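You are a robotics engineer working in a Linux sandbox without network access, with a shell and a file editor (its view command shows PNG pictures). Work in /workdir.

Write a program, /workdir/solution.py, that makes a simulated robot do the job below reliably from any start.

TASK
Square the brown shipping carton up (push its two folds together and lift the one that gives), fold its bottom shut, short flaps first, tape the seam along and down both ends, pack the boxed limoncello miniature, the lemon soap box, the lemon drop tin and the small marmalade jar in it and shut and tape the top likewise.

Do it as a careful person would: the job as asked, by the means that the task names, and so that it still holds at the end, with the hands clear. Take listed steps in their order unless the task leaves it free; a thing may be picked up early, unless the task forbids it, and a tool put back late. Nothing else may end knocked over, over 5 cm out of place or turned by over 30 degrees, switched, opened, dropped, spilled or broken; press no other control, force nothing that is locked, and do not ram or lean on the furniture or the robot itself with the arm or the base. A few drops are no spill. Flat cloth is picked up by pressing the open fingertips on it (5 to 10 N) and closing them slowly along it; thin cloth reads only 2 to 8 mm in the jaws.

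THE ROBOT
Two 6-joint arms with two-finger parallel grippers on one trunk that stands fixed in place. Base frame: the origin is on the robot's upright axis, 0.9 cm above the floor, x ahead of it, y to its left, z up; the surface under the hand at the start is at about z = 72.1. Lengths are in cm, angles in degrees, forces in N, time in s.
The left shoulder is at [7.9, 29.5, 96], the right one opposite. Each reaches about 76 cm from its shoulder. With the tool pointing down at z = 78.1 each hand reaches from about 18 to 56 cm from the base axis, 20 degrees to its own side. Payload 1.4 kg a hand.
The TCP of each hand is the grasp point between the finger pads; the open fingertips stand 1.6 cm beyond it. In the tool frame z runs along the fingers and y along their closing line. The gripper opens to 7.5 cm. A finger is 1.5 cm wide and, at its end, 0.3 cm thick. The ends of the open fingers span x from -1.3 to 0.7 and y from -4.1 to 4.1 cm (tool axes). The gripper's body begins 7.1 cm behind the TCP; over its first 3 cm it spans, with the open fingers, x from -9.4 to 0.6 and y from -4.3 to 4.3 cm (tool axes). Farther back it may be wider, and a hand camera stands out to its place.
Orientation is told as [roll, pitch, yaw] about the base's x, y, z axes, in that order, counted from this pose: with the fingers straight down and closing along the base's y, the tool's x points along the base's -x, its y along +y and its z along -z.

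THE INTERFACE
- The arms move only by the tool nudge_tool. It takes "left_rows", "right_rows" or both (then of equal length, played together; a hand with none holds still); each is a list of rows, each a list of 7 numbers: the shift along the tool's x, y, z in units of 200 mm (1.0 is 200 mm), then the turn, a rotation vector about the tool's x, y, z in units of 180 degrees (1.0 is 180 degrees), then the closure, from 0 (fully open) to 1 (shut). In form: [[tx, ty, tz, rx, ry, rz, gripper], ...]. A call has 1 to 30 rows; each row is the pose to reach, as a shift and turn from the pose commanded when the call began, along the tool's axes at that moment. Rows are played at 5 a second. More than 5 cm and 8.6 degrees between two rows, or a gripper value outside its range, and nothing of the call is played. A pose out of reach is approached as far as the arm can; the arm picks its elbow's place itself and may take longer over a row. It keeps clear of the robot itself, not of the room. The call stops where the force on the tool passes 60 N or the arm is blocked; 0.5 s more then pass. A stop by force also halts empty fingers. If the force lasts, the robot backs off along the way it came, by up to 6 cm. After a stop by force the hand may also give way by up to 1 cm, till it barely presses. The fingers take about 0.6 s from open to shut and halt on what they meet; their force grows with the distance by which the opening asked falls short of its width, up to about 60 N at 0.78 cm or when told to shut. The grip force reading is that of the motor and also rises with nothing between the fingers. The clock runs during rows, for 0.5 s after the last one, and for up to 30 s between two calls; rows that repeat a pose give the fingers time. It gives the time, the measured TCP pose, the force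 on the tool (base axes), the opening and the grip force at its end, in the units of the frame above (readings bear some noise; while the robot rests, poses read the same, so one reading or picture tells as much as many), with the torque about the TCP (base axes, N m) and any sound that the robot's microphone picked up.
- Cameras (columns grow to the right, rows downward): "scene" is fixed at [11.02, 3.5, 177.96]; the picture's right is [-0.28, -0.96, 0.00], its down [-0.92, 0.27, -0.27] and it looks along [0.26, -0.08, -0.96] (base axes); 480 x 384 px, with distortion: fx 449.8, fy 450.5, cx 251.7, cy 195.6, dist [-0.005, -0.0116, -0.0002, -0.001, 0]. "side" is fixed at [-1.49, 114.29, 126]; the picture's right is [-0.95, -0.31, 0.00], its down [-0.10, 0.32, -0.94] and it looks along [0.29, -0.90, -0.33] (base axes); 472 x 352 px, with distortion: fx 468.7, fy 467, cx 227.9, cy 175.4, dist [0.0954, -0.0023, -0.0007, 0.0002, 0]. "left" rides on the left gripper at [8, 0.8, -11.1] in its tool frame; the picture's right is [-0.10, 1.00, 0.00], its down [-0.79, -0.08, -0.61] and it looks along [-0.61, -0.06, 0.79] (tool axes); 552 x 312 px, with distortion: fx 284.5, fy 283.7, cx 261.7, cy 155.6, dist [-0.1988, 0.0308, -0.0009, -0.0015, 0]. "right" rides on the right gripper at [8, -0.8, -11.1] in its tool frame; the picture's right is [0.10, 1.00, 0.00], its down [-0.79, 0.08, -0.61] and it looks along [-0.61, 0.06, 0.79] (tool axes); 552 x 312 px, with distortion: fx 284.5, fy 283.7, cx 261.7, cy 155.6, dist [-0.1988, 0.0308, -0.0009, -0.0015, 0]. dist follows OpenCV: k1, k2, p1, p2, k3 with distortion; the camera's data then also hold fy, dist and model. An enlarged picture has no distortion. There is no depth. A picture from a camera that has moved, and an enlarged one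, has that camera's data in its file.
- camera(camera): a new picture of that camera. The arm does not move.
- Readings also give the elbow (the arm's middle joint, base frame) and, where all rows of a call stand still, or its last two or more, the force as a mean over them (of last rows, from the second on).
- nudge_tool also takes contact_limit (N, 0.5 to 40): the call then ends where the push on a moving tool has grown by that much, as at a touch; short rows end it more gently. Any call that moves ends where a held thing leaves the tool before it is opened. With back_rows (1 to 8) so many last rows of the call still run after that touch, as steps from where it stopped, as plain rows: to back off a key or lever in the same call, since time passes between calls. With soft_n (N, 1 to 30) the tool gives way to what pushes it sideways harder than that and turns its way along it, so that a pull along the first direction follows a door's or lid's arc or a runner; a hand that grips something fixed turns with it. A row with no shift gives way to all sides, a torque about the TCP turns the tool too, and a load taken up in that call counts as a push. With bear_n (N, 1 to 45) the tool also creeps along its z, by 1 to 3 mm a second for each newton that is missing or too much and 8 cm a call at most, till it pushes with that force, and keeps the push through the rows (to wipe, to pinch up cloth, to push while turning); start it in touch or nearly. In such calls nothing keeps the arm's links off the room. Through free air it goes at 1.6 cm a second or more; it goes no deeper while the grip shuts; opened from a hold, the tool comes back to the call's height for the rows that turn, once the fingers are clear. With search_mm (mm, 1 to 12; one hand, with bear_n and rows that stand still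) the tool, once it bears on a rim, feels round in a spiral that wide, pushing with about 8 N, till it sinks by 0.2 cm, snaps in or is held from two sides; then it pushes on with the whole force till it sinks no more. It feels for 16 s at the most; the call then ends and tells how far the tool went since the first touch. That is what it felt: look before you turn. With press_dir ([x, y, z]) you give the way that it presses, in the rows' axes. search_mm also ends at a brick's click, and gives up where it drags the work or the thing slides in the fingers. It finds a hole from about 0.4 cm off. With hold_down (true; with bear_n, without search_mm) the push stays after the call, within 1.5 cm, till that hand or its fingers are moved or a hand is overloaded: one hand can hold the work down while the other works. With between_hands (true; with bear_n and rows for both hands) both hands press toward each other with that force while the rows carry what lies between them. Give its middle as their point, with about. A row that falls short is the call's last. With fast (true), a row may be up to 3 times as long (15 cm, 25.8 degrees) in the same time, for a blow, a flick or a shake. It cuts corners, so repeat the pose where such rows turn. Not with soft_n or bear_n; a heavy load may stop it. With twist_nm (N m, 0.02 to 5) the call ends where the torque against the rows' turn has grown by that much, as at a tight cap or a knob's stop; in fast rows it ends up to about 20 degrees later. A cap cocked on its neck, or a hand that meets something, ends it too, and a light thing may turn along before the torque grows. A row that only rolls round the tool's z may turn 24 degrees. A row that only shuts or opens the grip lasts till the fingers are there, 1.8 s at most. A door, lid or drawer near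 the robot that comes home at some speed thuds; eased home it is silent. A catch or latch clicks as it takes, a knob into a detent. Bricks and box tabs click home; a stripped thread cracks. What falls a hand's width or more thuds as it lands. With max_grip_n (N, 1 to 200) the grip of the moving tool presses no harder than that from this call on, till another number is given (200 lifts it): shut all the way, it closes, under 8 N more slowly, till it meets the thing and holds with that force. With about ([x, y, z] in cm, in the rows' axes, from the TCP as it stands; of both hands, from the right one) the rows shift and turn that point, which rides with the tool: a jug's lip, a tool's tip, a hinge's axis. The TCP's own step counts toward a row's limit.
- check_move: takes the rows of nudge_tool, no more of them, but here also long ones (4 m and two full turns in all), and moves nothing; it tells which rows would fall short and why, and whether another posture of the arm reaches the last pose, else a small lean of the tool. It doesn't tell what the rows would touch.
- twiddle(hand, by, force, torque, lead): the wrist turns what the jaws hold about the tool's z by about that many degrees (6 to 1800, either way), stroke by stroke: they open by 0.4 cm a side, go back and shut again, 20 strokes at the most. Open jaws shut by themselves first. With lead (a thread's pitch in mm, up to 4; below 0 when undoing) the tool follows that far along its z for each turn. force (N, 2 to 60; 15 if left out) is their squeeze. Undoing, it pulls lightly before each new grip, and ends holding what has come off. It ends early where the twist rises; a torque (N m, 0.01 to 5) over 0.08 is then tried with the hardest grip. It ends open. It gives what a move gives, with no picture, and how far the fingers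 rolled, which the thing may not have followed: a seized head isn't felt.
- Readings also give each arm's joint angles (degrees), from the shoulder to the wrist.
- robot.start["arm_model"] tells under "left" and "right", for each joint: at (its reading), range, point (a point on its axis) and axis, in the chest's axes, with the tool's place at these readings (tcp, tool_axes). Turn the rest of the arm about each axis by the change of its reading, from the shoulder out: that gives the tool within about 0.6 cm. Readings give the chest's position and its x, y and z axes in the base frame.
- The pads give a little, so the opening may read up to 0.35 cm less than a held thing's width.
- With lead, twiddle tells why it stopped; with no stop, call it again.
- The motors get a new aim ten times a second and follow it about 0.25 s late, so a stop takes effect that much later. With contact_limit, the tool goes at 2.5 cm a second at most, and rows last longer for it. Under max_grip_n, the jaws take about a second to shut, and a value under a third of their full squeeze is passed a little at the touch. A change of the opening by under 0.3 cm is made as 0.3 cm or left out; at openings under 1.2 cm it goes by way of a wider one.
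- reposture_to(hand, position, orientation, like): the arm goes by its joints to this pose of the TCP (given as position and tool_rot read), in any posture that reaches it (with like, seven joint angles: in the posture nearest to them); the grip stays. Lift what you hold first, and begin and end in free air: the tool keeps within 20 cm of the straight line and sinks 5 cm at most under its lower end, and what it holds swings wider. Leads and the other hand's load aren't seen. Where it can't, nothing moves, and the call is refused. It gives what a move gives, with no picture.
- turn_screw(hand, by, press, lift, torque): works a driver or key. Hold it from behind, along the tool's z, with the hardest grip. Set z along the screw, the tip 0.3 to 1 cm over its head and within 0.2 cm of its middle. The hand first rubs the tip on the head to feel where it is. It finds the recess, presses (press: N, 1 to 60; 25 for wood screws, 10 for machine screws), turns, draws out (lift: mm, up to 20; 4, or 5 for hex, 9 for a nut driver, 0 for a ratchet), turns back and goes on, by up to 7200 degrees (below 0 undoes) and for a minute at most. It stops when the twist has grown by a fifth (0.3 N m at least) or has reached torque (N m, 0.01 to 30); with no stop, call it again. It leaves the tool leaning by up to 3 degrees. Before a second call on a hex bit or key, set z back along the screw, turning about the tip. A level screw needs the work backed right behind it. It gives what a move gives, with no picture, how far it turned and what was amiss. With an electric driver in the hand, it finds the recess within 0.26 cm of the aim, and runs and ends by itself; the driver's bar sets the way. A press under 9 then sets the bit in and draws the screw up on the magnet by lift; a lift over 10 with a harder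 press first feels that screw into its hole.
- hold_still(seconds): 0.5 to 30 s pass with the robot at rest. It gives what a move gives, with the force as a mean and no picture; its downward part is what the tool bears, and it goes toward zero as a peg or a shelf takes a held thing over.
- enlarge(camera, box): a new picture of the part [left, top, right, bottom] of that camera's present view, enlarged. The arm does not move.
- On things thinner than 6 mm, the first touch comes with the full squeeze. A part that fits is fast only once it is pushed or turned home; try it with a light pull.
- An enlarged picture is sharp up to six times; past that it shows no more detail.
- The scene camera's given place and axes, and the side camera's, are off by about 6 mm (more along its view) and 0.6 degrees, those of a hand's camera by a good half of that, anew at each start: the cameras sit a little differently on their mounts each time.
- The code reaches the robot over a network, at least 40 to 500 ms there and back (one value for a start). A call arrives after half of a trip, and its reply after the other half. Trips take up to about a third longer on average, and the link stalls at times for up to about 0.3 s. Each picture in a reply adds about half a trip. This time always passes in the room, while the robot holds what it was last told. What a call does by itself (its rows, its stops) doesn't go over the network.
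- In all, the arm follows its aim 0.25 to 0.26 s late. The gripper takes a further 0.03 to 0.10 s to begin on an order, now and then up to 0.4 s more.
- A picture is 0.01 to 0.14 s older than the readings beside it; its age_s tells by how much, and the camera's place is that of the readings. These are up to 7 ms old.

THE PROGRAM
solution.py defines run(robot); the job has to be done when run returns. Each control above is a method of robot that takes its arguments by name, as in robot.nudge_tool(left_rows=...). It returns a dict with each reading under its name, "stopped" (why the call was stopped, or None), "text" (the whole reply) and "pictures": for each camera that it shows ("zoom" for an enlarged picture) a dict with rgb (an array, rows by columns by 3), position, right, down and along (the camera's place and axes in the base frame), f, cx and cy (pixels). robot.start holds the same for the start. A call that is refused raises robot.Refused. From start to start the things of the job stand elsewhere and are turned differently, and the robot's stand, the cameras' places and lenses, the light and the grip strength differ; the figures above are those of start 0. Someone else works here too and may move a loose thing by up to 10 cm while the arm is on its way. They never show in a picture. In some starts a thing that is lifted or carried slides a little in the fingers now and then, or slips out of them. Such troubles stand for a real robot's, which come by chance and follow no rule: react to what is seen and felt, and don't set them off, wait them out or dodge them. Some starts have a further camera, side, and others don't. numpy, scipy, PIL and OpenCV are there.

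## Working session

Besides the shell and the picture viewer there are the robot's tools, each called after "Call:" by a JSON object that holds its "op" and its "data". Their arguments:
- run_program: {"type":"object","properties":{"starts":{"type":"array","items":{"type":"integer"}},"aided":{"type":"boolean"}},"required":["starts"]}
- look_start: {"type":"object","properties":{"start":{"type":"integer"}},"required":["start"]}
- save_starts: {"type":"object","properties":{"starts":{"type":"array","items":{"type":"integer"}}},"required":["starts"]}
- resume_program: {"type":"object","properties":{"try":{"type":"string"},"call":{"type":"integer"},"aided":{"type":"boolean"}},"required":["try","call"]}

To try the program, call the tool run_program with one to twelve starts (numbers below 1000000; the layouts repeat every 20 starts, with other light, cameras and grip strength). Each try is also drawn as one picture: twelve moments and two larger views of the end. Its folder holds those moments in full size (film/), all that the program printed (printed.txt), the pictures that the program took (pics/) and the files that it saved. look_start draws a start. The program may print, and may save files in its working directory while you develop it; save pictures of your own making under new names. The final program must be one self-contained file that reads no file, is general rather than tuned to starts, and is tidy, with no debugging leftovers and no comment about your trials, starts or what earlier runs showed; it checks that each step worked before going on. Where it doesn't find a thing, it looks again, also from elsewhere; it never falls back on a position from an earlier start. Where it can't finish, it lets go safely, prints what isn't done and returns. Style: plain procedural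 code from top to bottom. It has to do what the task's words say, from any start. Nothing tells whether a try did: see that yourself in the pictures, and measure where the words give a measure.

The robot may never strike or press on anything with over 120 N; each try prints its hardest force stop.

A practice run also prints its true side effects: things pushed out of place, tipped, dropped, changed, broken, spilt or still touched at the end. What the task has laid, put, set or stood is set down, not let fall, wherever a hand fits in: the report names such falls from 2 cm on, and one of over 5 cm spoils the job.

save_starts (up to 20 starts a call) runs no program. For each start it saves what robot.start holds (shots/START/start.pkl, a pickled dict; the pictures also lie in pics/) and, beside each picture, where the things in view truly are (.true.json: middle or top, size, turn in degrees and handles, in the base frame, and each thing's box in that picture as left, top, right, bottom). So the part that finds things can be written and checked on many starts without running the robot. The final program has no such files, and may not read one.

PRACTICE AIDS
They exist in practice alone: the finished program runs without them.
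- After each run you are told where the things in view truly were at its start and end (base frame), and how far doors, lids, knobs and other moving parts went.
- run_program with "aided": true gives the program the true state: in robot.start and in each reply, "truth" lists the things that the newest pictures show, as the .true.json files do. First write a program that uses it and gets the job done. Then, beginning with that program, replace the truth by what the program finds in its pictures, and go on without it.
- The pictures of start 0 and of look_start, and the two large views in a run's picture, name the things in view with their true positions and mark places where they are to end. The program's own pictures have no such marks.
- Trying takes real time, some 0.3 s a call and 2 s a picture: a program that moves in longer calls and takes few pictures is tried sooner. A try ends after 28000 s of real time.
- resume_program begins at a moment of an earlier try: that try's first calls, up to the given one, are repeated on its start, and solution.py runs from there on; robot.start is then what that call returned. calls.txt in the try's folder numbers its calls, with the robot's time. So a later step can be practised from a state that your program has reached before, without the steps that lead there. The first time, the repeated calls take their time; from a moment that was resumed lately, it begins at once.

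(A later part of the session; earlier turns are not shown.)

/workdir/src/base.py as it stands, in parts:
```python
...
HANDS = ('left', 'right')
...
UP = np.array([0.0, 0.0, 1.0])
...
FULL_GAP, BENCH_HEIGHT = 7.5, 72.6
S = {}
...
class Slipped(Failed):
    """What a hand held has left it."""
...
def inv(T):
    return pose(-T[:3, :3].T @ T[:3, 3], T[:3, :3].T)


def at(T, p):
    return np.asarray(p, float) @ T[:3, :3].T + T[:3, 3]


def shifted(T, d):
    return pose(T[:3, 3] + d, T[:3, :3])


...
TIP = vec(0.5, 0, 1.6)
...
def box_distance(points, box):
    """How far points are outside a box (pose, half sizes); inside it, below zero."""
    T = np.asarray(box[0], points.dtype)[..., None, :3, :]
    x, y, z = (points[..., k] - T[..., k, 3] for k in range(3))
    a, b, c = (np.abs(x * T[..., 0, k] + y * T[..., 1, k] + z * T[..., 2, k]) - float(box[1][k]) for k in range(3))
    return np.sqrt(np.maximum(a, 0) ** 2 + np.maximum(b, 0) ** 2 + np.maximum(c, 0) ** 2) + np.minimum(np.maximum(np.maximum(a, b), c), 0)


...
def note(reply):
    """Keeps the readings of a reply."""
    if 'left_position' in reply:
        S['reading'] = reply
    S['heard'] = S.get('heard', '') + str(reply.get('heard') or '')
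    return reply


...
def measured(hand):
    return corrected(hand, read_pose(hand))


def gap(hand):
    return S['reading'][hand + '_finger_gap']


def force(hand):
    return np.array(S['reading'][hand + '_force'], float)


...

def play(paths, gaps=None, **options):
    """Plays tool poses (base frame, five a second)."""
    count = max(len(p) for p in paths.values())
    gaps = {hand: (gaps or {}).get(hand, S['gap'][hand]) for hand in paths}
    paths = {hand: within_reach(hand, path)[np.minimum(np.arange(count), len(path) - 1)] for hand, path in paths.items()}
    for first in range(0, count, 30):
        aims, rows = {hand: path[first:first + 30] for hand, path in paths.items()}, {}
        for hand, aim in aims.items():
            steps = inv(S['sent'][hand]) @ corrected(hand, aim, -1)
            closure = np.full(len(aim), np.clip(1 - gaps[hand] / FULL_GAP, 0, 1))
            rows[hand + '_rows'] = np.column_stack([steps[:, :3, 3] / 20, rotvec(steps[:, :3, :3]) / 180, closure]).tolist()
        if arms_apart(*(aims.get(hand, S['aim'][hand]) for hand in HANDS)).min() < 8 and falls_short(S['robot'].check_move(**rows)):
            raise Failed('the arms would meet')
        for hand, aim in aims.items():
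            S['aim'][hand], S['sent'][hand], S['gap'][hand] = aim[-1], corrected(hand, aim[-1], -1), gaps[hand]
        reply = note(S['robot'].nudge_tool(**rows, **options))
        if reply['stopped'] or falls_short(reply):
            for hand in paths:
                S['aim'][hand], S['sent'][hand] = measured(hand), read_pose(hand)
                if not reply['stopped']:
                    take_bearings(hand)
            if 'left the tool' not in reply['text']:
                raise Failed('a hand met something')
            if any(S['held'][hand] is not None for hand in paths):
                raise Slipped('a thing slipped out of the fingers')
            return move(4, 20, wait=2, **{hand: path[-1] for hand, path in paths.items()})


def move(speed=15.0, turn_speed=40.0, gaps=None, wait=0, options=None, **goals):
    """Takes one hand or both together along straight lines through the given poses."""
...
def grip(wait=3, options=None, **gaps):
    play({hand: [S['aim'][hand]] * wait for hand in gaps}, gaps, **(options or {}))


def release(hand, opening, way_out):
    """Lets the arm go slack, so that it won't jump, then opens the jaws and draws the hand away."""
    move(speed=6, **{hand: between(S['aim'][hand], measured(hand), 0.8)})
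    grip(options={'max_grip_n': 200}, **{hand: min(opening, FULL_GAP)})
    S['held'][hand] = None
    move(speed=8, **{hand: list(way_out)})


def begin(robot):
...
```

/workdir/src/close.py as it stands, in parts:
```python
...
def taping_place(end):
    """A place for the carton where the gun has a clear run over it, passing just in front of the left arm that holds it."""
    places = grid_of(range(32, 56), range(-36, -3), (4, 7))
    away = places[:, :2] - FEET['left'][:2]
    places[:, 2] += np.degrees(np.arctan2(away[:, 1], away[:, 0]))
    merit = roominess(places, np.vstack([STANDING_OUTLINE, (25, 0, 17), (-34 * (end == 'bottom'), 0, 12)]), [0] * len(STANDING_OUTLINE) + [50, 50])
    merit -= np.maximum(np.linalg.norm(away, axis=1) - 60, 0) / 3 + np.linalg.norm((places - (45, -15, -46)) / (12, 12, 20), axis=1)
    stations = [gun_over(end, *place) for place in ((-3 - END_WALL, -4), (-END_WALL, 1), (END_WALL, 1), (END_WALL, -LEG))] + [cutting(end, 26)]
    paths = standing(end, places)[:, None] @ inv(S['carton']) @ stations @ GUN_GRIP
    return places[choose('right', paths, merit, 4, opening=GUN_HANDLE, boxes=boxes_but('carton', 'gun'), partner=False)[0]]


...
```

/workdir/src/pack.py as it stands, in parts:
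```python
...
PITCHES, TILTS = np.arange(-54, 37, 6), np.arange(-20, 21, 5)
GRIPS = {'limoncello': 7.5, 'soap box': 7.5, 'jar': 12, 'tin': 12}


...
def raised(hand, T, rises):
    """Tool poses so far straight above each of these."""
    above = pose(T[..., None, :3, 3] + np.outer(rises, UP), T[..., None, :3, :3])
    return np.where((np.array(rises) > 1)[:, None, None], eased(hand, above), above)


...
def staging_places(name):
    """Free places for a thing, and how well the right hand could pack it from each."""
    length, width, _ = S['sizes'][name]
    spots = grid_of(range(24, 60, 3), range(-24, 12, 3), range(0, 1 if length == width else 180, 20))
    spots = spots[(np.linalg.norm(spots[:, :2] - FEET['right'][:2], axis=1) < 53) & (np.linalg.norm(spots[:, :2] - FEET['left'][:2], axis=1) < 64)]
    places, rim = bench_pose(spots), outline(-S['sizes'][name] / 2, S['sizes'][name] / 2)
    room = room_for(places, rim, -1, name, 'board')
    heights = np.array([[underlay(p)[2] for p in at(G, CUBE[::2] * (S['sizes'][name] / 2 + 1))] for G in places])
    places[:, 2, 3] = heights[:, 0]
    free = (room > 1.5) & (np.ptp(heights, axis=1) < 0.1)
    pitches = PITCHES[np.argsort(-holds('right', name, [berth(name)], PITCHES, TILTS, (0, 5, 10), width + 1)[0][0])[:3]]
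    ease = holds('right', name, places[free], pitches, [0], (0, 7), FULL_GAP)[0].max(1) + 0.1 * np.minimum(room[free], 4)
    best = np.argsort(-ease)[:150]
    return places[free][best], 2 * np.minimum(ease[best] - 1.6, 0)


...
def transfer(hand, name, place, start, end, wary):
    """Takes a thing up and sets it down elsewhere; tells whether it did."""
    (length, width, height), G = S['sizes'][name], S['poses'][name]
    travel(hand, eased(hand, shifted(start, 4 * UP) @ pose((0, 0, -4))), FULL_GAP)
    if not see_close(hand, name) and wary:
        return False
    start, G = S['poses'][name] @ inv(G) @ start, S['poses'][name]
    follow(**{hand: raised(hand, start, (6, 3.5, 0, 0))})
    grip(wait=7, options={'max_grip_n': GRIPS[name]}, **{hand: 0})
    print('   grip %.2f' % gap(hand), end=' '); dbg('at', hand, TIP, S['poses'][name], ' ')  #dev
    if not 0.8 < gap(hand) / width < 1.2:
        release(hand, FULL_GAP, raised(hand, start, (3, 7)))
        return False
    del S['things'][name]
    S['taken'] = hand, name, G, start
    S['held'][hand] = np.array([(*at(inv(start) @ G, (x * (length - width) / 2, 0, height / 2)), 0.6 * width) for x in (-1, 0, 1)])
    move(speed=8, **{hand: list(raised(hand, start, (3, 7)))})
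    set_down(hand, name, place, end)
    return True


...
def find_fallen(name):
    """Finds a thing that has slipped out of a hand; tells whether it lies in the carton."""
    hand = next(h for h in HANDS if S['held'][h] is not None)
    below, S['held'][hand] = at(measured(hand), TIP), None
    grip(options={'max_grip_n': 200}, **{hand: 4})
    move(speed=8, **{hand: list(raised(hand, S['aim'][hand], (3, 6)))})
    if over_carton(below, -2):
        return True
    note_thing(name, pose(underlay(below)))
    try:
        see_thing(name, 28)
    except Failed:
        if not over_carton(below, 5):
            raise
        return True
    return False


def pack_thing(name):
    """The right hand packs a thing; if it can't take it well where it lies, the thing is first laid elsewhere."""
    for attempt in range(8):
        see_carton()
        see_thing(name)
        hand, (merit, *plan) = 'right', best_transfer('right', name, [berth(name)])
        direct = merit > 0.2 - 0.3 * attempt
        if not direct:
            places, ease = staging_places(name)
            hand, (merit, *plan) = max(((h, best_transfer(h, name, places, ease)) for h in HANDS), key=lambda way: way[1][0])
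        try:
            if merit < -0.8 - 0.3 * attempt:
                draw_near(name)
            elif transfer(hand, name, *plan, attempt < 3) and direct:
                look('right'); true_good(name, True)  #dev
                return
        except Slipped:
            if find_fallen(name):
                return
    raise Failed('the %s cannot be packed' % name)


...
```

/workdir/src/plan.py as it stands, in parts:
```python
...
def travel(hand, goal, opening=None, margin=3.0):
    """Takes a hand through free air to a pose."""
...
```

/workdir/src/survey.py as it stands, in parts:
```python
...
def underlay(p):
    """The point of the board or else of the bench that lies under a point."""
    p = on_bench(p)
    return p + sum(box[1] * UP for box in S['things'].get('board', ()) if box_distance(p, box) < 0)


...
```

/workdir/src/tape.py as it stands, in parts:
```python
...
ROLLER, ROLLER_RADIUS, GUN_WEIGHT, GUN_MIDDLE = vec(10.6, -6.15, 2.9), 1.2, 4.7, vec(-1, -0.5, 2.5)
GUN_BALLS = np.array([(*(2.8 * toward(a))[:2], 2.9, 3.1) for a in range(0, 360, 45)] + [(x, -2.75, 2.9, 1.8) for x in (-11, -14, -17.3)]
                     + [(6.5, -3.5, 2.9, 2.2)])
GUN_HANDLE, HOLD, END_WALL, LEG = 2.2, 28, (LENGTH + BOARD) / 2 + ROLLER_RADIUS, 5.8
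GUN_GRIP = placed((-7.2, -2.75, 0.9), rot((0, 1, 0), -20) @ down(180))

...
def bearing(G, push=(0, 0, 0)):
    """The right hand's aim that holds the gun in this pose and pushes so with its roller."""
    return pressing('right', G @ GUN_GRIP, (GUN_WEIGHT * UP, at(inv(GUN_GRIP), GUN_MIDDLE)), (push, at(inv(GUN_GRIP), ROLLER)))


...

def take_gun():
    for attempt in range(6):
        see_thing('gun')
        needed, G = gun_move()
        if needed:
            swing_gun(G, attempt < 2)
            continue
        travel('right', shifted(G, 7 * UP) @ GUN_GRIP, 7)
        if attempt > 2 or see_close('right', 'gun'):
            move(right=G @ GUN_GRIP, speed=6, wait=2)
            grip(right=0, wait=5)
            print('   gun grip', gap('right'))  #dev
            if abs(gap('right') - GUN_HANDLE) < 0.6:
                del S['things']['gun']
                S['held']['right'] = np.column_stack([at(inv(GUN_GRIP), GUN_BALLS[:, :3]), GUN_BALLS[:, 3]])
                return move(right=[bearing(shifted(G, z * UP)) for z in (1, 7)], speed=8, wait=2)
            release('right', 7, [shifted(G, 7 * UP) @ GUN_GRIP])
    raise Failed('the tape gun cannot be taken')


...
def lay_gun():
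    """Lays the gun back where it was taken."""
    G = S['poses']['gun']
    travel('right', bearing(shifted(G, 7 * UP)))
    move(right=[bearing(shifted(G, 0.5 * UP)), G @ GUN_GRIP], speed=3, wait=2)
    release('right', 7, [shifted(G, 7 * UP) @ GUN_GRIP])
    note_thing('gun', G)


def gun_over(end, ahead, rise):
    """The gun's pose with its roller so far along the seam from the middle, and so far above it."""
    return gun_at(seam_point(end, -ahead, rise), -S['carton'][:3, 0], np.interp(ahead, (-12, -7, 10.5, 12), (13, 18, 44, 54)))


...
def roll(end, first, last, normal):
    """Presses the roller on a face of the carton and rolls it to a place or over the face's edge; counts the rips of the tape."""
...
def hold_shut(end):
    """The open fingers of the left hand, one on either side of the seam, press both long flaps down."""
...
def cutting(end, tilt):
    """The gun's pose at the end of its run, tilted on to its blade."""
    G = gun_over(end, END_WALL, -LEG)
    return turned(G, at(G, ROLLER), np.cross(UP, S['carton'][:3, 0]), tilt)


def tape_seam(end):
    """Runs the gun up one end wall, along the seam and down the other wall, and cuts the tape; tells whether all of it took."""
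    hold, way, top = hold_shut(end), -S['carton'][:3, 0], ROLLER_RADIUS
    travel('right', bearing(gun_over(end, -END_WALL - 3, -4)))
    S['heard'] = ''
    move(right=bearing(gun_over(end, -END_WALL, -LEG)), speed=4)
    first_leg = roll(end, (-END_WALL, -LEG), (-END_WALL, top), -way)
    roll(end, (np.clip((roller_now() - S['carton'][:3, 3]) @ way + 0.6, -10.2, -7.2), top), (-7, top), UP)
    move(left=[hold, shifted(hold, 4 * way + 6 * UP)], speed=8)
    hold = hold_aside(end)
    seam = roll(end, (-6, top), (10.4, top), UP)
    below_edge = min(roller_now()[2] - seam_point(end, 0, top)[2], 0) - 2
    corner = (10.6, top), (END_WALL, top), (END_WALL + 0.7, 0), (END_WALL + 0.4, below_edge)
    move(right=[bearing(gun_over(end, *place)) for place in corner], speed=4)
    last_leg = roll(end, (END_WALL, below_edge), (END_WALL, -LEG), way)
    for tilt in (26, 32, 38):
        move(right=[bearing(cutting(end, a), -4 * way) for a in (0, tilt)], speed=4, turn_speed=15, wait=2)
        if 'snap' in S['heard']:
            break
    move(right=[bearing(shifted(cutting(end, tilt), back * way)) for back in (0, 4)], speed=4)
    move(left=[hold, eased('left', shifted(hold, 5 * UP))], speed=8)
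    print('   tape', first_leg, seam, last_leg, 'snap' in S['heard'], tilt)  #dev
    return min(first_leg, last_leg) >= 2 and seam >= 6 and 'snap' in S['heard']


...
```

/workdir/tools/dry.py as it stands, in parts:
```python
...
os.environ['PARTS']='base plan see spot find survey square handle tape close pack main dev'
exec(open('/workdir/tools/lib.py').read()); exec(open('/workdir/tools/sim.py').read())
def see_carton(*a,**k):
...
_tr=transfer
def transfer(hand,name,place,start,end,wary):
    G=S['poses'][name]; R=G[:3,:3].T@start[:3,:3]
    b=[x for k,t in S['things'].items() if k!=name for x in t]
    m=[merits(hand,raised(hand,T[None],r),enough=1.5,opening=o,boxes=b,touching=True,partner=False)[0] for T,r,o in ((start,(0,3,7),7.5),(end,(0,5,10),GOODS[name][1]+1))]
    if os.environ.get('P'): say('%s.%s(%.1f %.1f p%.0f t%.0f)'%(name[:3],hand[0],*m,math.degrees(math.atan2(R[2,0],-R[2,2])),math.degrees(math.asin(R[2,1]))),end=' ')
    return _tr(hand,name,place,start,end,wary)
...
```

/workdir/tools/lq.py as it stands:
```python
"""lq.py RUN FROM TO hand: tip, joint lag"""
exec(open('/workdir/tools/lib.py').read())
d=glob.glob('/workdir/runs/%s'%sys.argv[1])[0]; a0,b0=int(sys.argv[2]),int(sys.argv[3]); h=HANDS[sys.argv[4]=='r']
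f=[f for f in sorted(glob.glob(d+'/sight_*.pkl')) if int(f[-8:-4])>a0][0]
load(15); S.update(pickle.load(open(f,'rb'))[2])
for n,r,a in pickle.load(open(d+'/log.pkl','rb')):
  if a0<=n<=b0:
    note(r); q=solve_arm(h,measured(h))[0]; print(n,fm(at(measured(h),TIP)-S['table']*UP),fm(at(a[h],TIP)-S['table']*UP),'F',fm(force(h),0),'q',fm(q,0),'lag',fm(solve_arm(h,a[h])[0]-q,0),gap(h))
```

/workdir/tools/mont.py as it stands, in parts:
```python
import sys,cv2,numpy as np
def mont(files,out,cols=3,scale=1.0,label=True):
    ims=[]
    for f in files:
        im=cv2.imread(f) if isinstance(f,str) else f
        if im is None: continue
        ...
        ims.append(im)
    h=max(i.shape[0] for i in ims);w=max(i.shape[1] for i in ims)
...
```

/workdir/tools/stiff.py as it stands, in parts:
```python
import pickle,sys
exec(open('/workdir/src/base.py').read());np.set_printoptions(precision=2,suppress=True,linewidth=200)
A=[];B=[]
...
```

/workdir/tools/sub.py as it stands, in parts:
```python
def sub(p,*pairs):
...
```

Call:
{"op": "resume_program", "data": {"try": "083_start14", "call": 487}}

```text
start 14: the program ran to its end; ended at 1200 s after 280 calls; force stops 0; side effects: order mini is still touched; picture: runs/093_start14/film.png
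truly, at the start (base frame, cm): brown shipping carton middle [39.8, -17.6, 73.2], turned -66.0 degrees; boxed limoncello miniature middle [44.1, 11.1, 75.9], turned 61.0 degrees; brown shipping carton inside top [35.7, -19.5, 80.9], turned -66.0 degrees; lemon soap box middle [51.5, 6.4, 75.4], turned 61.0 degrees; lemon drop tin middle [32.4, 13.0, 75.4], turned 58.0 degrees; small marmalade jar middle [37.3, 20.8, 75.9], turned 58.0 degrees; order board middle [42.3, 12.2, 73.4], turned 58.0 degrees; brown shipping carton left bottom flap middle [30.6, -17.9, 73.8], turned to 0.0 degrees (shut 90.0, open 0.0); brown shipping carton left wall middle [38.3, -14.4, 73.8], turned to 2.0 degrees (shut 90.0, open 0.0); brown shipping carton front bottom flap middle [31.7, -21.3, 73.2], turned to 0.0 degrees (shut 90.0, open 0.0); brown shipping carton left top flap middle [46.1, -10.9, 73.8], turned to 0.0 degrees (shut 90.0, open 0.0); brown shipping carton front top flap middle [47.9, -14.0, 73.2], turned to 0.0 degrees (shut 90.0, open 0.0); brown shipping carton back bottom flap middle [37.8, -35.0, 74.1], turned to 0.0 degrees (shut 90.0, open 0.0); brown shipping carton back wall middle [45.9, -31.3, 74.1], turned to 178.0 degrees (shut 90.0, open 0.0); brown shipping carton back top flap middle [54.0, -27.6, 74.1], turned to 0.0 degrees (shut 90.0, open 0.0); brown shipping carton right top flap middle [55.1, -31.0, 73.5], turned to -0.0 degrees (shut 90.0, open 0.0)
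truly, at the end (base frame, cm): brown shipping carton middle [50.9, -26.6, 78.3], turned -80.0 degrees; boxed limoncello miniature middle [44.0, 11.1, 75.9], turned 60.0 degrees; brown shipping carton inside top [43.4, -27.9, 73.8], turned -80.0 degrees; lemon soap box middle [51.5, 6.4, 75.4], turned 61.0 degrees; lemon drop tin middle [32.4, 13.0, 75.4], turned 58.0 degrees; small marmalade jar middle [37.3, 20.8, 75.9], turned 58.0 degrees; order board middle [42.3, 12.2, 73.4], turned 58.0 degrees; brown shipping carton left wall middle [41.5, -17.2, 78.3], turned to 87.4 degrees (shut 90.0, open 0.0); brown shipping carton left top flap middle [41.1, -15.4, 86.3], turned to -29.2 degrees (shut 90.0, open 0.0); brown shipping carton left bottom flap middle [42.3, -20.9, 73.6], turned to 89.8 degrees (shut 90.0, open 0.0); brown shipping carton back top flap middle [35.8, -29.8, 87.1], turned to -1.0 degrees (shut 90.0, open 0.0); brown shipping carton right top flap middle [45.7, -40.7, 86.4], turned to -24.0 degrees (shut 90.0, open 0.0); brown shipping carton front bottom flap middle [47.2, -27.2, 73.2], turned to 90.1 degrees (shut 90.0, open 0.0); brown shipping carton front top flap middle [50.9, -26.6, 87.1], turned to 0.5 degrees (shut 90.0, open 0.0); brown shipping carton back bottom flap middle [39.7, -29.2, 73.2], turned to 90.1 degrees (shut 90.0, open 0.0); lemon print tea towel middle [84.6, 5.8, 74.8], its own corners [[94.0, 6.8, 73.1], [82.0, 17.3, 73.1], [77.4, -7.5, 73.1], [98.3, 3.1, 73.1]], 31% lying open
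truly, parts that move: brown shipping carton left bottom flap turns from 90 (shut) to 0 (open) degrees: 0 at the start, 0 to 89.8 on the way, 89.8 at the end; brown shipping carton left wall turns from 90 (shut) to 0 (open) degrees: 2 at the start, 2 to 87.4 on the way, 87.4 at the end; brown shipping carton front bottom flap turns from 90 (shut) to 0 (open) degrees: 0 at the start, 0 to 90.1 on the way, 90.1 at the end; brown shipping carton left top flap turns from 90 (shut) to 0 (open) degrees: 0 at the start, -29.2 to 0 on the way, -29.2 at the end; brown shipping carton front top flap turns from 90 (shut) to 0 (open) degrees: 0 at the start, 0 to 0.5 on the way, 0.5 at the end; brown shipping carton back bottom flap turns from 90 (shut) to 0 (open) degrees: 0 at the start, 0 to 90.1 on the way, 90.1 at the end; brown shipping carton back wall turns from 90 (shut) to 0 (open) degrees: 178 at the start, 178 to 178 on the way, 178 at the end; brown shipping carton back top flap turns from 90 (shut) to 0 (open) degrees: 0 at the start, -1 to 0 on the way, -1 at the end
3.86:3.91/4 up 3.91/4 down 3.91/4 3.88:3.91/4 up 3.91/4 down 3.91/4 3.90:3.86/12 up 3.86/11 down 3.86/12 3.86:3.91/5 up 3.91/5 down 3.91/5 3.88:3.92/4 3.90:3.92/4 3.91:3.86/11 3.82:3.91/4 3.89:3.92/4 3.91:3.86/12 3.92:3.86/11 3.83:3.91/5 3.85:3.92/4 3.87:3.92/4 3.88:3.92/4 > 3.92/4  3.90:3.86/11 > 3.79/6  3.75:3.82/4 > 3.82/4  3.71:3.82/5 > 3.82/6  3.79:3.84/4 > 3.84/4  3.80:3.84/3 > 3.84/5  3.76:3.84/4 > 3.84/4  3.78:3.84/4 > 3.84/4  3.80:3.84/4 > 3.84/4  3.82:3.77/12 > 3.77/5  3.72:3.77/4 > 3.77/4  3.74:3.71/11 > 3.72/7
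```

```bash
cd /workdir && ls runs/083_start16/pics | grep png | awk -F_ '$1>500 && $1<575' | tr '\n' ' '; python3 tools/lq.py 083_start16 480 488 l | cut -c1-150;  python3 tools/lq.py 083_start16 493 498 r | cut -c1-150; cat src/survey.py
```

```text
516_zoom.png 517_zoom.png 518_zoom.png 520_left.png 537_zoom.png 538_zoom.png 540_right.png 551_zoom.png 552_zoom.png 554_right.png 564_zoom.png 568_left.png 571_left.png 574_left.png 480 (45.3 12.9 8.0) (45.4 12.7 8.8) F (1 -0 -3) q (24 47 74 54 89 -9) lag (0 -1 -0 0 0 0) 3.83
481 (30.0 9.6 6.6) (30.1 9.4 7.0) F (0 1 -2) q (45 24 117 37 85 -55) lag (0 -1 -0 0 0 0) 3.83
482 (30.0 9.6 6.6) (30.1 9.4 7.0) F (1 -0 -2) q (45 24 117 37 85 -55) lag (0 -1 -0 0 0 0) 3.83
483 (30.2 9.1 3.4) (30.2 9.1 3.4) F (-1 -0 -0) q (45 29 118 29 85 -55) lag (0 -0 1 -1 1 0) 3.83
484 (30.0 9.4 1.8) (30.0 9.4 1.6) F (-0 -1 4) q (45 31 120 25 85 -55) lag (0 0 0 -1 0 0) 3.83
485 (30.0 9.5 1.8) (30.1 9.3 0.7) F (-3 3 8) q (45 31 120 25 85 -55) lag (0 2 -0 -2 -0 -0) 3.83
486 (30.0 9.5 1.8) (30.0 9.5 1.5) F (-1 2 2) q (45 31 120 26 85 -55) lag (-0 0 0 -1 -0 0) 3.83
487 (30.0 9.5 1.8) (30.0 9.5 1.5) F (-1 1 1) q (45 31 120 26 85 -55) lag (-0 0 0 -0 -0 -0) 5.04
488 (30.0 9.5 6.7) (30.1 9.4 7.0) F (3 -2 -2) q (45 24 117 36 85 -55) lag (0 -0 -0 0 -0 0) 5.03
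494 (28.5 9.0 7.2) (28.4 9.2 7.0) F (-2 -4 -1) q (60 46 78 45 86 -19) lag (0 0 -0 -0 -0 0) 7.47
495 (28.5 9.4 4.7) (28.2 9.3 4.3) F (-1 -4 0) q (61 48 80 40 86 -19) lag (0 0 0 -0 -0 0) 7.47
496 (28.2 9.2 1.0) (28.1 9.1 0.7) F (1 3 0) q (61 52 82 34 86 -19) lag (0 0 0 -0 -0 0) 7.47
497 (28.3 9.1 0.9) (28.2 9.1 0.7) F (-1 -2 2) q (61 52 82 34 86 -19) lag (-0 0 0 -0 -0 0) 7.47
498 (28.6 9.2 1.0) (28.2 9.1 0.7) F (1 1 0) q (61 52 82 34 87 -19) lag (0 0 0 -0 -1 0) 4.68
# ---------------------------------------------------------------- what is where

BULK = {'gun': [((0, 0, 2.9), (5, 5, 2.9)), ((8, -4.5, 2.9), (3.8, 2.8, 2.9)), ((-12.3, -2.75, 2.9), (6.5, 1.4, 1.8))],
        'board': [((0, 0, 0), (9.5, 14, 0.85))], 'leaflet': [((0, 10, 3), (21, 10, 3)), ((0, 12, 10), (21, 8, 4)), ((0, 13, 20), (21, 5, 7))]}
ALIKE = {'flat carton': 0.45, 'gun': 0.55, **dict.fromkeys(GOODS, 0.58)}


def note_carton(K, angle, folds=None):
    S['carton'], S['angle'] = K, angle
    S['folds'] = S['folds'] if folds is None else folds
    S['things']['carton'] = list(panels(K, angle, S['folds']).values())


def note_thing(name, G):
    """G is the thing's pose on what it lies on."""
    S['poses'][name], bulk = G, BULK.get(name) or [(S['sizes'][name] * UP / 2, S['sizes'][name] / 2)]
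    S['things'][name] = [(G @ pose(middle), vec(*half)) for middle, half in bulk]


def boxes_but(*names):
    return [box for name, thing in S['things'].items() if name not in names for box in thing]


def on_bench(p):
    return vec(*p[:2], S['table'])


def underlay(p):
    """The point of the board or else of the bench that lies under a point."""
    p = on_bench(p)
    return p + sum(box[1] * UP for box in S['things'].get('board', ()) if box_distance(p, box) < 0)


def views_on(middle, radius):
    """Views of a place, one after the other: the scene camera's, then those of the hands from several sides."""
    park(*HANDS)
    yield look('scene', middle, radius)
    for hand in sorted(HANDS, key=lambda h: -SIDE[h] * middle[1]):
        for T in viewpoints(hand, middle, 3):
            yield look_from(hand, T)
        park(hand)


def apart_from(view, name):
    """The view, with the other known things that might be mistaken for this one hidden."""
    hidden = view['hidden'].copy()
    for T, half in boxes_but(name, 'board', 'leaflet', 'carton' if name == 'flat carton' else None):
        paint(hidden, view, at(T, CUBE * half))
    return {**view, 'hidden': hidden}


def seek(name, middle, reach, views=()):
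    """The pose of a thing that is within reach of a point; where these views don't show enough of it, new ones are taken."""
    middle = np.array(middle)
    for view in itertools.chain(views, views_on(middle, reach + 8)):
        score, G, parts = spot(apart_from(view, name), name, [middle], reach)
        hidden = sample(view['hidden'], project(view, at(G, [points.mean(0) for _, points in parts]))[0], 1)
        if S.get('verbose', 0) > (score > ALIKE[name] and parts is LOOKS[name][1] and view['owner'] == 'scene'): print('   seek', name, view['owner'], '%.2f' % score, fm(G[:3, 3]), '%.0f' % heading(G[:3, 0]), hidden.sum(), len(parts))  #dev
        if score > ALIKE[name]:
            S['sizes'][name] = np.ptp(parts[0][1], axis=0).round(2)
            expected = name != 'gun' or (name in S['poses'] and apart(G, S['poses'][name])[1] < 20)
            if not hidden[0] or (expected and not hidden[-1]):
                park(*HANDS)
                return G
            middle[:] = G[:3, 3]
    raise Failed('the %s is not to be seen' % name)


def see_thing(name, reach=15):
    """Finds a thing again, on the board or on the bench."""
    G = seek(name, underlay(S['poses'][name][:3, 3]), reach)
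    under = underlay(G[:3, 3])
    note_thing(name, G if abs(G[2, 3] - under[2]) < 0.3 else seek(name, under, 3))


def see_close(hand, name):
    """The hand's camera looks at the thing that it is about to take; tells whether this lies about where it was."""
    before, view = S['poses'][name], look(hand)
    score, G, _ = spot(apart_from(view, name), name, [before[:3, 3]], 11)
    keep_close(view, name, before, score, G)  #dev
    distance, angle = apart(G, before)
    there = distance < 1.8 and (score > 0.48 if name in GOODS else score > 0.3 and (angle < 25 or score < 0.5))
    if there and name in GOODS:
        note_thing(name, pose(G[:3, 3], before[:3, :3]))
    return there


def see_flat_carton(middle, reach, height_spread=0.01):
    """Finds the flat carton; its size in the picture tells the bench's height."""
    G = seek('flat carton', middle, reach)
    view = look('scene', G[:3, 3])
    found = fit_edges(lambda v: (list(panels(lying(*v[:3], FLAT_ANGLE, v[3]), FLAT_ANGLE).values()), [view['pose']]),
                      (*G[:2, 3], heading(G[:3, 0]), S['table']), (1, 1, 3, height_spread), [view], (20, 8, 3, 2))[0]
    S['table'] = found[3]
    note_carton(lying(*found[:3], FLAT_ANGLE, found[3]), FLAT_ANGLE)
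    return view


def see_bench_edge(view):
    """The line that best parts the grey bench top from what is in front of it: its normal and distance."""
    seen = from_above(view, view['hidden'], S['table'], 1) == 0
    tint = from_above(view, tints(view['rgb']), S['table'])
    tint -= np.median(tint[seen & (np.abs(MAP[..., :2] - (52, -30)) < (18, 35)).all(-1)], 0)
    grey = (np.abs(tint[..., 1:].sum(-1)) < 0.15) & (np.abs(tint[..., 1]) < 0.08) & (tint[..., 0] > -0.25)
    near = (np.abs(MAP[..., :2] - (25, -22)) < (25, 42)).all(-1)
    votes, lines = np.where(seen, 2.0 * grey - 1, -0.02)[near], []
    for yaw in range(-40, 41):
        counts, steps = np.histogram(MAP[near] @ -toward(yaw), 160, (-80, 0), weights=votes)
        lines.append((counts.cumsum().max(), yaw, -steps[1 + counts.cumsum().argmax()]))
    return toward(max(lines)[1]), max(lines)[2]


def survey():
    """Finds all that lies round the flat carton."""
    park(*HANDS)
    view, middle = look(), on_bench(S['carton'][:3, 3])
    for box in S['things']['carton']:
        paint(view['hidden'], view, at(box[0], CUBE * box[1]))
    score, G, _ = spot(view, 'leaflet', [on_bench((x, y)) for x in (58, 74, 90) for y in range(-52, 30, 16)], 12, range(-140, -39, 8))
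    if S.get('verbose', 0) > (score > 0.35): print('   leaflet %.2f' % score, fm(G[:3, 3]), '%.0f' % heading(G[:3, 0]))  #dev
    if score > 0.3:
        note_thing('leaflet', G)
    note_thing('gun', seek('gun', middle - (0, 35, 0), 42, [view]))
    beside = seek('soap box', middle + (0, 35, 0.85), 38, [view])[:3, 3]
    views = [look('scene', beside, 30)]
    for name in GOODS:
        note_thing(name, seek(name, beside, 27, views))
        paint(view['hidden'], view, at(S['poses'][name], 1.2 * LOOKS[name][1][0][1]))
    note_thing('board', spot(view, 'board', [on_bench(np.mean([S['poses'][name][:3, 3] for name in GOODS], 0))], 9)[1])
    paint(view['hidden'], view, at(S['poses']['board'], LOOKS['board'][1][0][1]))
    S['edge'] = see_bench_edge(view)


def outline(low, high, z=0.5):
    """Points along the sides of a rectangle."""
    return np.array([(x, y, z) for i, x in enumerate(np.linspace(low[0], high[0], 11)) for k, y in enumerate(np.linspace(low[1], high[1], 9))
                     if i in (0, 10) or k in (0, 8)])


def room_for(places, points, overhang, *ignored):
    """How far these points of a thing keep from the other things, and from hanging so far over the bench's edge, at each place."""
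    points = places[..., None, :3, 3] + points @ np.swapaxes(places[..., :3, :3], -1, -2)
    free = points @ S['edge'][0] - S['edge'][1] + overhang
    for box in boxes_but(*ignored) + [PLATE]:
        free = np.minimum(free, box_distance(points, box))
    return free.min(-1)


def grid_of(*values):
    return np.stack(np.meshgrid(*values, indexing='ij'), -1).reshape(-1, len(values)).astype(float)


def bench_pose(place):
    """The pose for a place (x, y, yaw) on the bench, or a stack of them."""
    place = np.asarray(place, float)
    R = Rotation.from_euler('z', place[..., 2:].reshape(-1, 1), degrees=True).as_matrix().reshape(place.shape + (3,))
    return pose(place * (1, 1, 0) + S['table'] * UP, R)
```

```bash
cd /workdir && python3 tools/mont.py /tmp/m.png 3 0.9 runs/083_start16/pics/{517_zoom,538_zoom,540_right}.png
```

```text
(no output)
```

View /tmp/m.png

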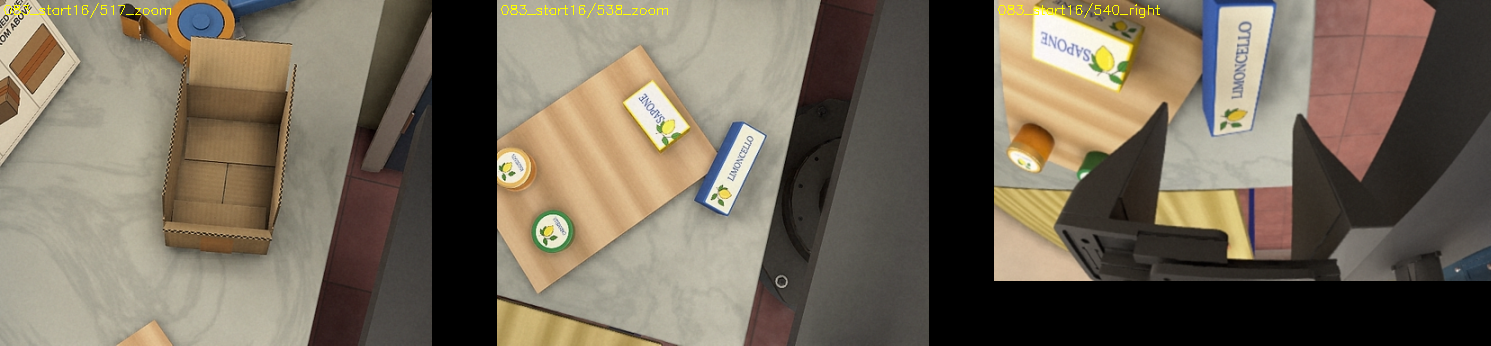

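```bash
cd /workdir && cat > /tmp/e.py <<'EOF'
import sys; sys.path.insert(0,'/workdir/tools')
from sub import sub, put
sub('src/base.py',
"""def force(hand):""",
"""def grip_force(hand):
    return S['reading'][hand + '_finger_force']


def force(hand):""",
"""            if any(S['held'][hand] is not None for hand in paths):
                raise Slipped('a thing slipped out of the fingers')
            return move(4, 20, wait=2, **{hand: path[-1] for hand, path in paths.items()})
""",
"""            note(S['robot'].hold_still(seconds=1))
            check_loads()
            done = first + min(np.linalg.norm(aim - S['aim'][hand], axis=(1, 2)).argmin() for hand, aim in aims.items())
            return move(wait=2, **{hand: list(path[done:]) for hand, path in paths.items()})
        check_loads()
""",
"""def play(paths,""",
"""def check_loads():
    for hand in HANDS:
        if S['held'][hand] is not None and min(gap(hand), grip_force(hand)) < 1.2:
            S['held'][hand] = None
            raise Slipped('a thing slipped out of the %s hand' % hand)


def play(paths,""",
"""    grip(options={'max_grip_n': 200}, **{hand: min(opening, FULL_GAP)})
    S['held'][hand] = None
    move(speed=8, **{hand: list(way_out)})
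""",
"""    S['held'][hand] = None
    grip(**{hand: min(opening, FULL_GAP)})
    move(speed=8, options={'max_grip_n': 200}, **{hand: list(way_out)})
""")
sub('src/pack.py',
"""GRIPS = {'limoncello': 7.5, 'soap box': 7.5, 'jar': 12, 'tin': 12}
""", "",
"""    heights = np.array([[underlay(p)[2] for p in at(G, CUBE[::2] * (S['sizes'][name] / 2 + 1))] for G in places])
    places[:, 2, 3] = heights[:, 0]
    free = (room > 1.5) & (np.ptp(heights, axis=1) < 0.1)
""",
"""    board, half = S['things']['board'][0]
    off_board = box_distance(np.array([at(G, rim) for G in places]), (board, half + 9 * UP))
    places[:, :3, 3] = [underlay(G[:3, 3]) for G in places]
    free = (room > 1.5) & ((off_board.min(1) > 1.5) | (off_board.max(1) < -0.5))
""",
"""def transfer(hand,""",
"""def squeeze(hand, width):
    \"\"\"Closes on a light box again and again, each time a hair further, since the force limit alone is passed at the touch.\"\"\"
    touched = False
    for opening in np.arange(1.11 * width, 0.9 * width, -0.055):
        grip(1, **{hand: opening + 0.55})
        grip(1, **{hand: opening})
        if touched and grip_force(hand) > 2.5:
            break
        touched = grip_force(hand) > 1.5
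    grip(options={'max_grip_n': float(np.clip(grip_force(hand) + 1, 4, 7.5))}, **{hand: 0})


def transfer(hand,""",
"""    grip(wait=7, options={'max_grip_n': GRIPS[name]}, **{hand: 0})
    print('   grip %.2f' % gap(hand), end=' ')""",
"""    if length == width:
        grip(wait=7, options={'max_grip_n': 12}, **{hand: 0})
    else:
        squeeze(hand, width)
    print('   grip %.2f/%.0f' % (gap(hand), grip_force(hand)), end=' ')""",
"""    hand = next(h for h in HANDS if S['held'][h] is not None)
    below, S['held'][hand] = at(measured(hand), TIP), None
    grip(options={'max_grip_n': 200}, **{hand: 4})
    move(speed=8, **{hand: list(raised(hand, S['aim'][hand], (3, 6)))})
""",
"""    hand = S['taken'][0]
    below = at(measured(hand), TIP)
    release(hand, S['sizes'][name][1] + 1.2, raised(hand, measured(hand), (3, 6)))
""",
"direct = merit > 0.2 - 0.3 * attempt", "direct = merit > -0.1 - 0.3 * attempt")
sub('src/tape.py',
"""GUN_HANDLE, HOLD, END_WALL, LEG = 2.2, 28, (LENGTH + BOARD) / 2 + ROLLER_RADIUS, 5.8
""",
"""GUN_NOSE = np.array([(10.3, y, z, 2) for y in (-3, -6) for z in (1.5, 4.3)])
GUN_HANDLE, HOLD, END_WALL, LEGS = 2.2, 28, (LENGTH + BOARD) / 2 + ROLLER_RADIUS, {'bottom': 5.8, 'top': 4.6}
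""",
"""def take_gun():""",
"""def note_gun_held(balls):
    S['held']['right'] = np.column_stack([at(inv(GUN_GRIP), balls[:, :3]), balls[:, 3]])


def carry_gun(G):
    \"\"\"Takes the gun through free air to a pose; here its nose, too, has to keep clear of all things.\"\"\"
    note_gun_held(np.vstack([GUN_BALLS, GUN_NOSE]))
    travel('right', bearing(G), margin=6)
    note_gun_held(GUN_BALLS)


def take_gun():""",
"""                S['held']['right'] = np.column_stack([at(inv(GUN_GRIP), GUN_BALLS[:, :3]), GUN_BALLS[:, 3]])
""", """                note_gun_held(GUN_BALLS)
""",
"""    travel('right', bearing(shifted(G, 7 * UP)))
""", """    carry_gun(shifted(G, 7 * UP))
""",
"G = gun_over(end, END_WALL, -LEG)", "G = gun_over(end, END_WALL, -LEGS[end])",
"""    hold, way, top = hold_shut(end), -S['carton'][:3, 0], ROLLER_RADIUS
    travel('right', bearing(gun_over(end, -END_WALL - 3, -4)))
""", """    hold, way, top, leg = hold_shut(end), -S['carton'][:3, 0], ROLLER_RADIUS, -LEGS[end]
    carry_gun(gun_over(end, -END_WALL - 3, -4))
""",
"gun_over(end, -END_WALL, -LEG)", "gun_over(end, -END_WALL, leg)",
"roll(end, (-END_WALL, -LEG)", "roll(end, (-END_WALL, leg)",
"(END_WALL, -LEG), way)", "(END_WALL, leg), way)")
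sub('src/close.py', "(END_WALL, -LEG))]", "(END_WALL, -LEGS[end]))]")
EOF
python3 /tmp/e.py; grep -n "LEGS\|'legs'" src/dev.py exp/all.py; grep -n "Slipped\|S\['held'\]" src/handle.py src/square.py src/find.py tools/dry.py; sed -n 1,60p tools/dry.py
```

```text
src/dev.py:77:    S['verbose'] = 1; S['legs'] = LEGS
src/dev.py:222:    if not S.get('legs'): return
exp/all.py:3:LEGS = True
import os,sys,traceback
os.environ['PARTS']='base plan see spot find survey square handle tape close pack main dev'
exec(open('/workdir/tools/lib.py').read()); exec(open('/workdir/tools/sim.py').read())
def see_carton(*a,**k):
    park(*HANDS)
    d=S.pop('did','')
    if d.startswith('carry') and V: say('   ',d)
_tp=taping_place
def taping_place(e):
    p=_tp(e); say(fm(p,0),'%.1f/%.0f'%CAND[-1][2:4],end=' '); return p
_tr=transfer
def transfer(hand,name,place,start,end,wary):
    G=S['poses'][name]; R=G[:3,:3].T@start[:3,:3]
    b=[x for k,t in S['things'].items() if k!=name for x in t]
    m=[merits(hand,raised(hand,T[None],r),enough=1.5,opening=o,boxes=b,touching=True,partner=False)[0] for T,r,o in ((start,(0,3,7),7.5),(end,(0,5,10),GOODS[name][1]+1))]
    if os.environ.get('P'): say('%s.%s(%.1f %.1f p%.0f t%.0f)'%(name[:3],hand[0],*m,math.degrees(math.atan2(R[2,0],-R[2,2])),math.degrees(math.asin(R[2,1]))),end=' ')
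    return _tr(hand,name,place,start,end,wary)
def see_close(*a): return True
def see_thing(n): park(*HANDS)
_gap=gap
def gap(hand):
    f=sys._getframe(1)
    return GOODS[f.f_locals['name']][1] if f.f_code.co_name=='transfer' else GUN_HANDLE if f.f_code.co_name in ('take_gun','swing_gun') else 0.25 if f.f_code.co_name=='carry_carton' else _gap(hand)
say=print; V=int(os.environ.get('V',0))
if not V: print=nothing
for s in map(int,sys.argv[1:]):
    world(s); S['gun home']=S['poses']['gun']; S['verbose']=V; t=time.time()
    C=bench_frame(); note_carton(*opened(bench_pose(squaring_place(vec(*C[:2,3],heading(C[:3,0])))[0]),90)); err=''
    for st in STEPS[2:]:
        try: st[1](*st[2:])
        except Exception as e:
            err='FAILED '+repr(e)+' < '.join('%s:%d'%(f.name,f.lineno) for f in traceback.extract_tb(e.__traceback__)[:0:-1]); break
    say(s,'%.0fs'%(time.time()-t),S['robot'].n,' '.join('%s.%s(%.1f,%.0f)'%(w,h[0],f,r) for w,h,f,r in LOG if (f<0.4-0.8*(w=='bend') or r<7) and w!='squaring_hands'),err,flush=True)
```

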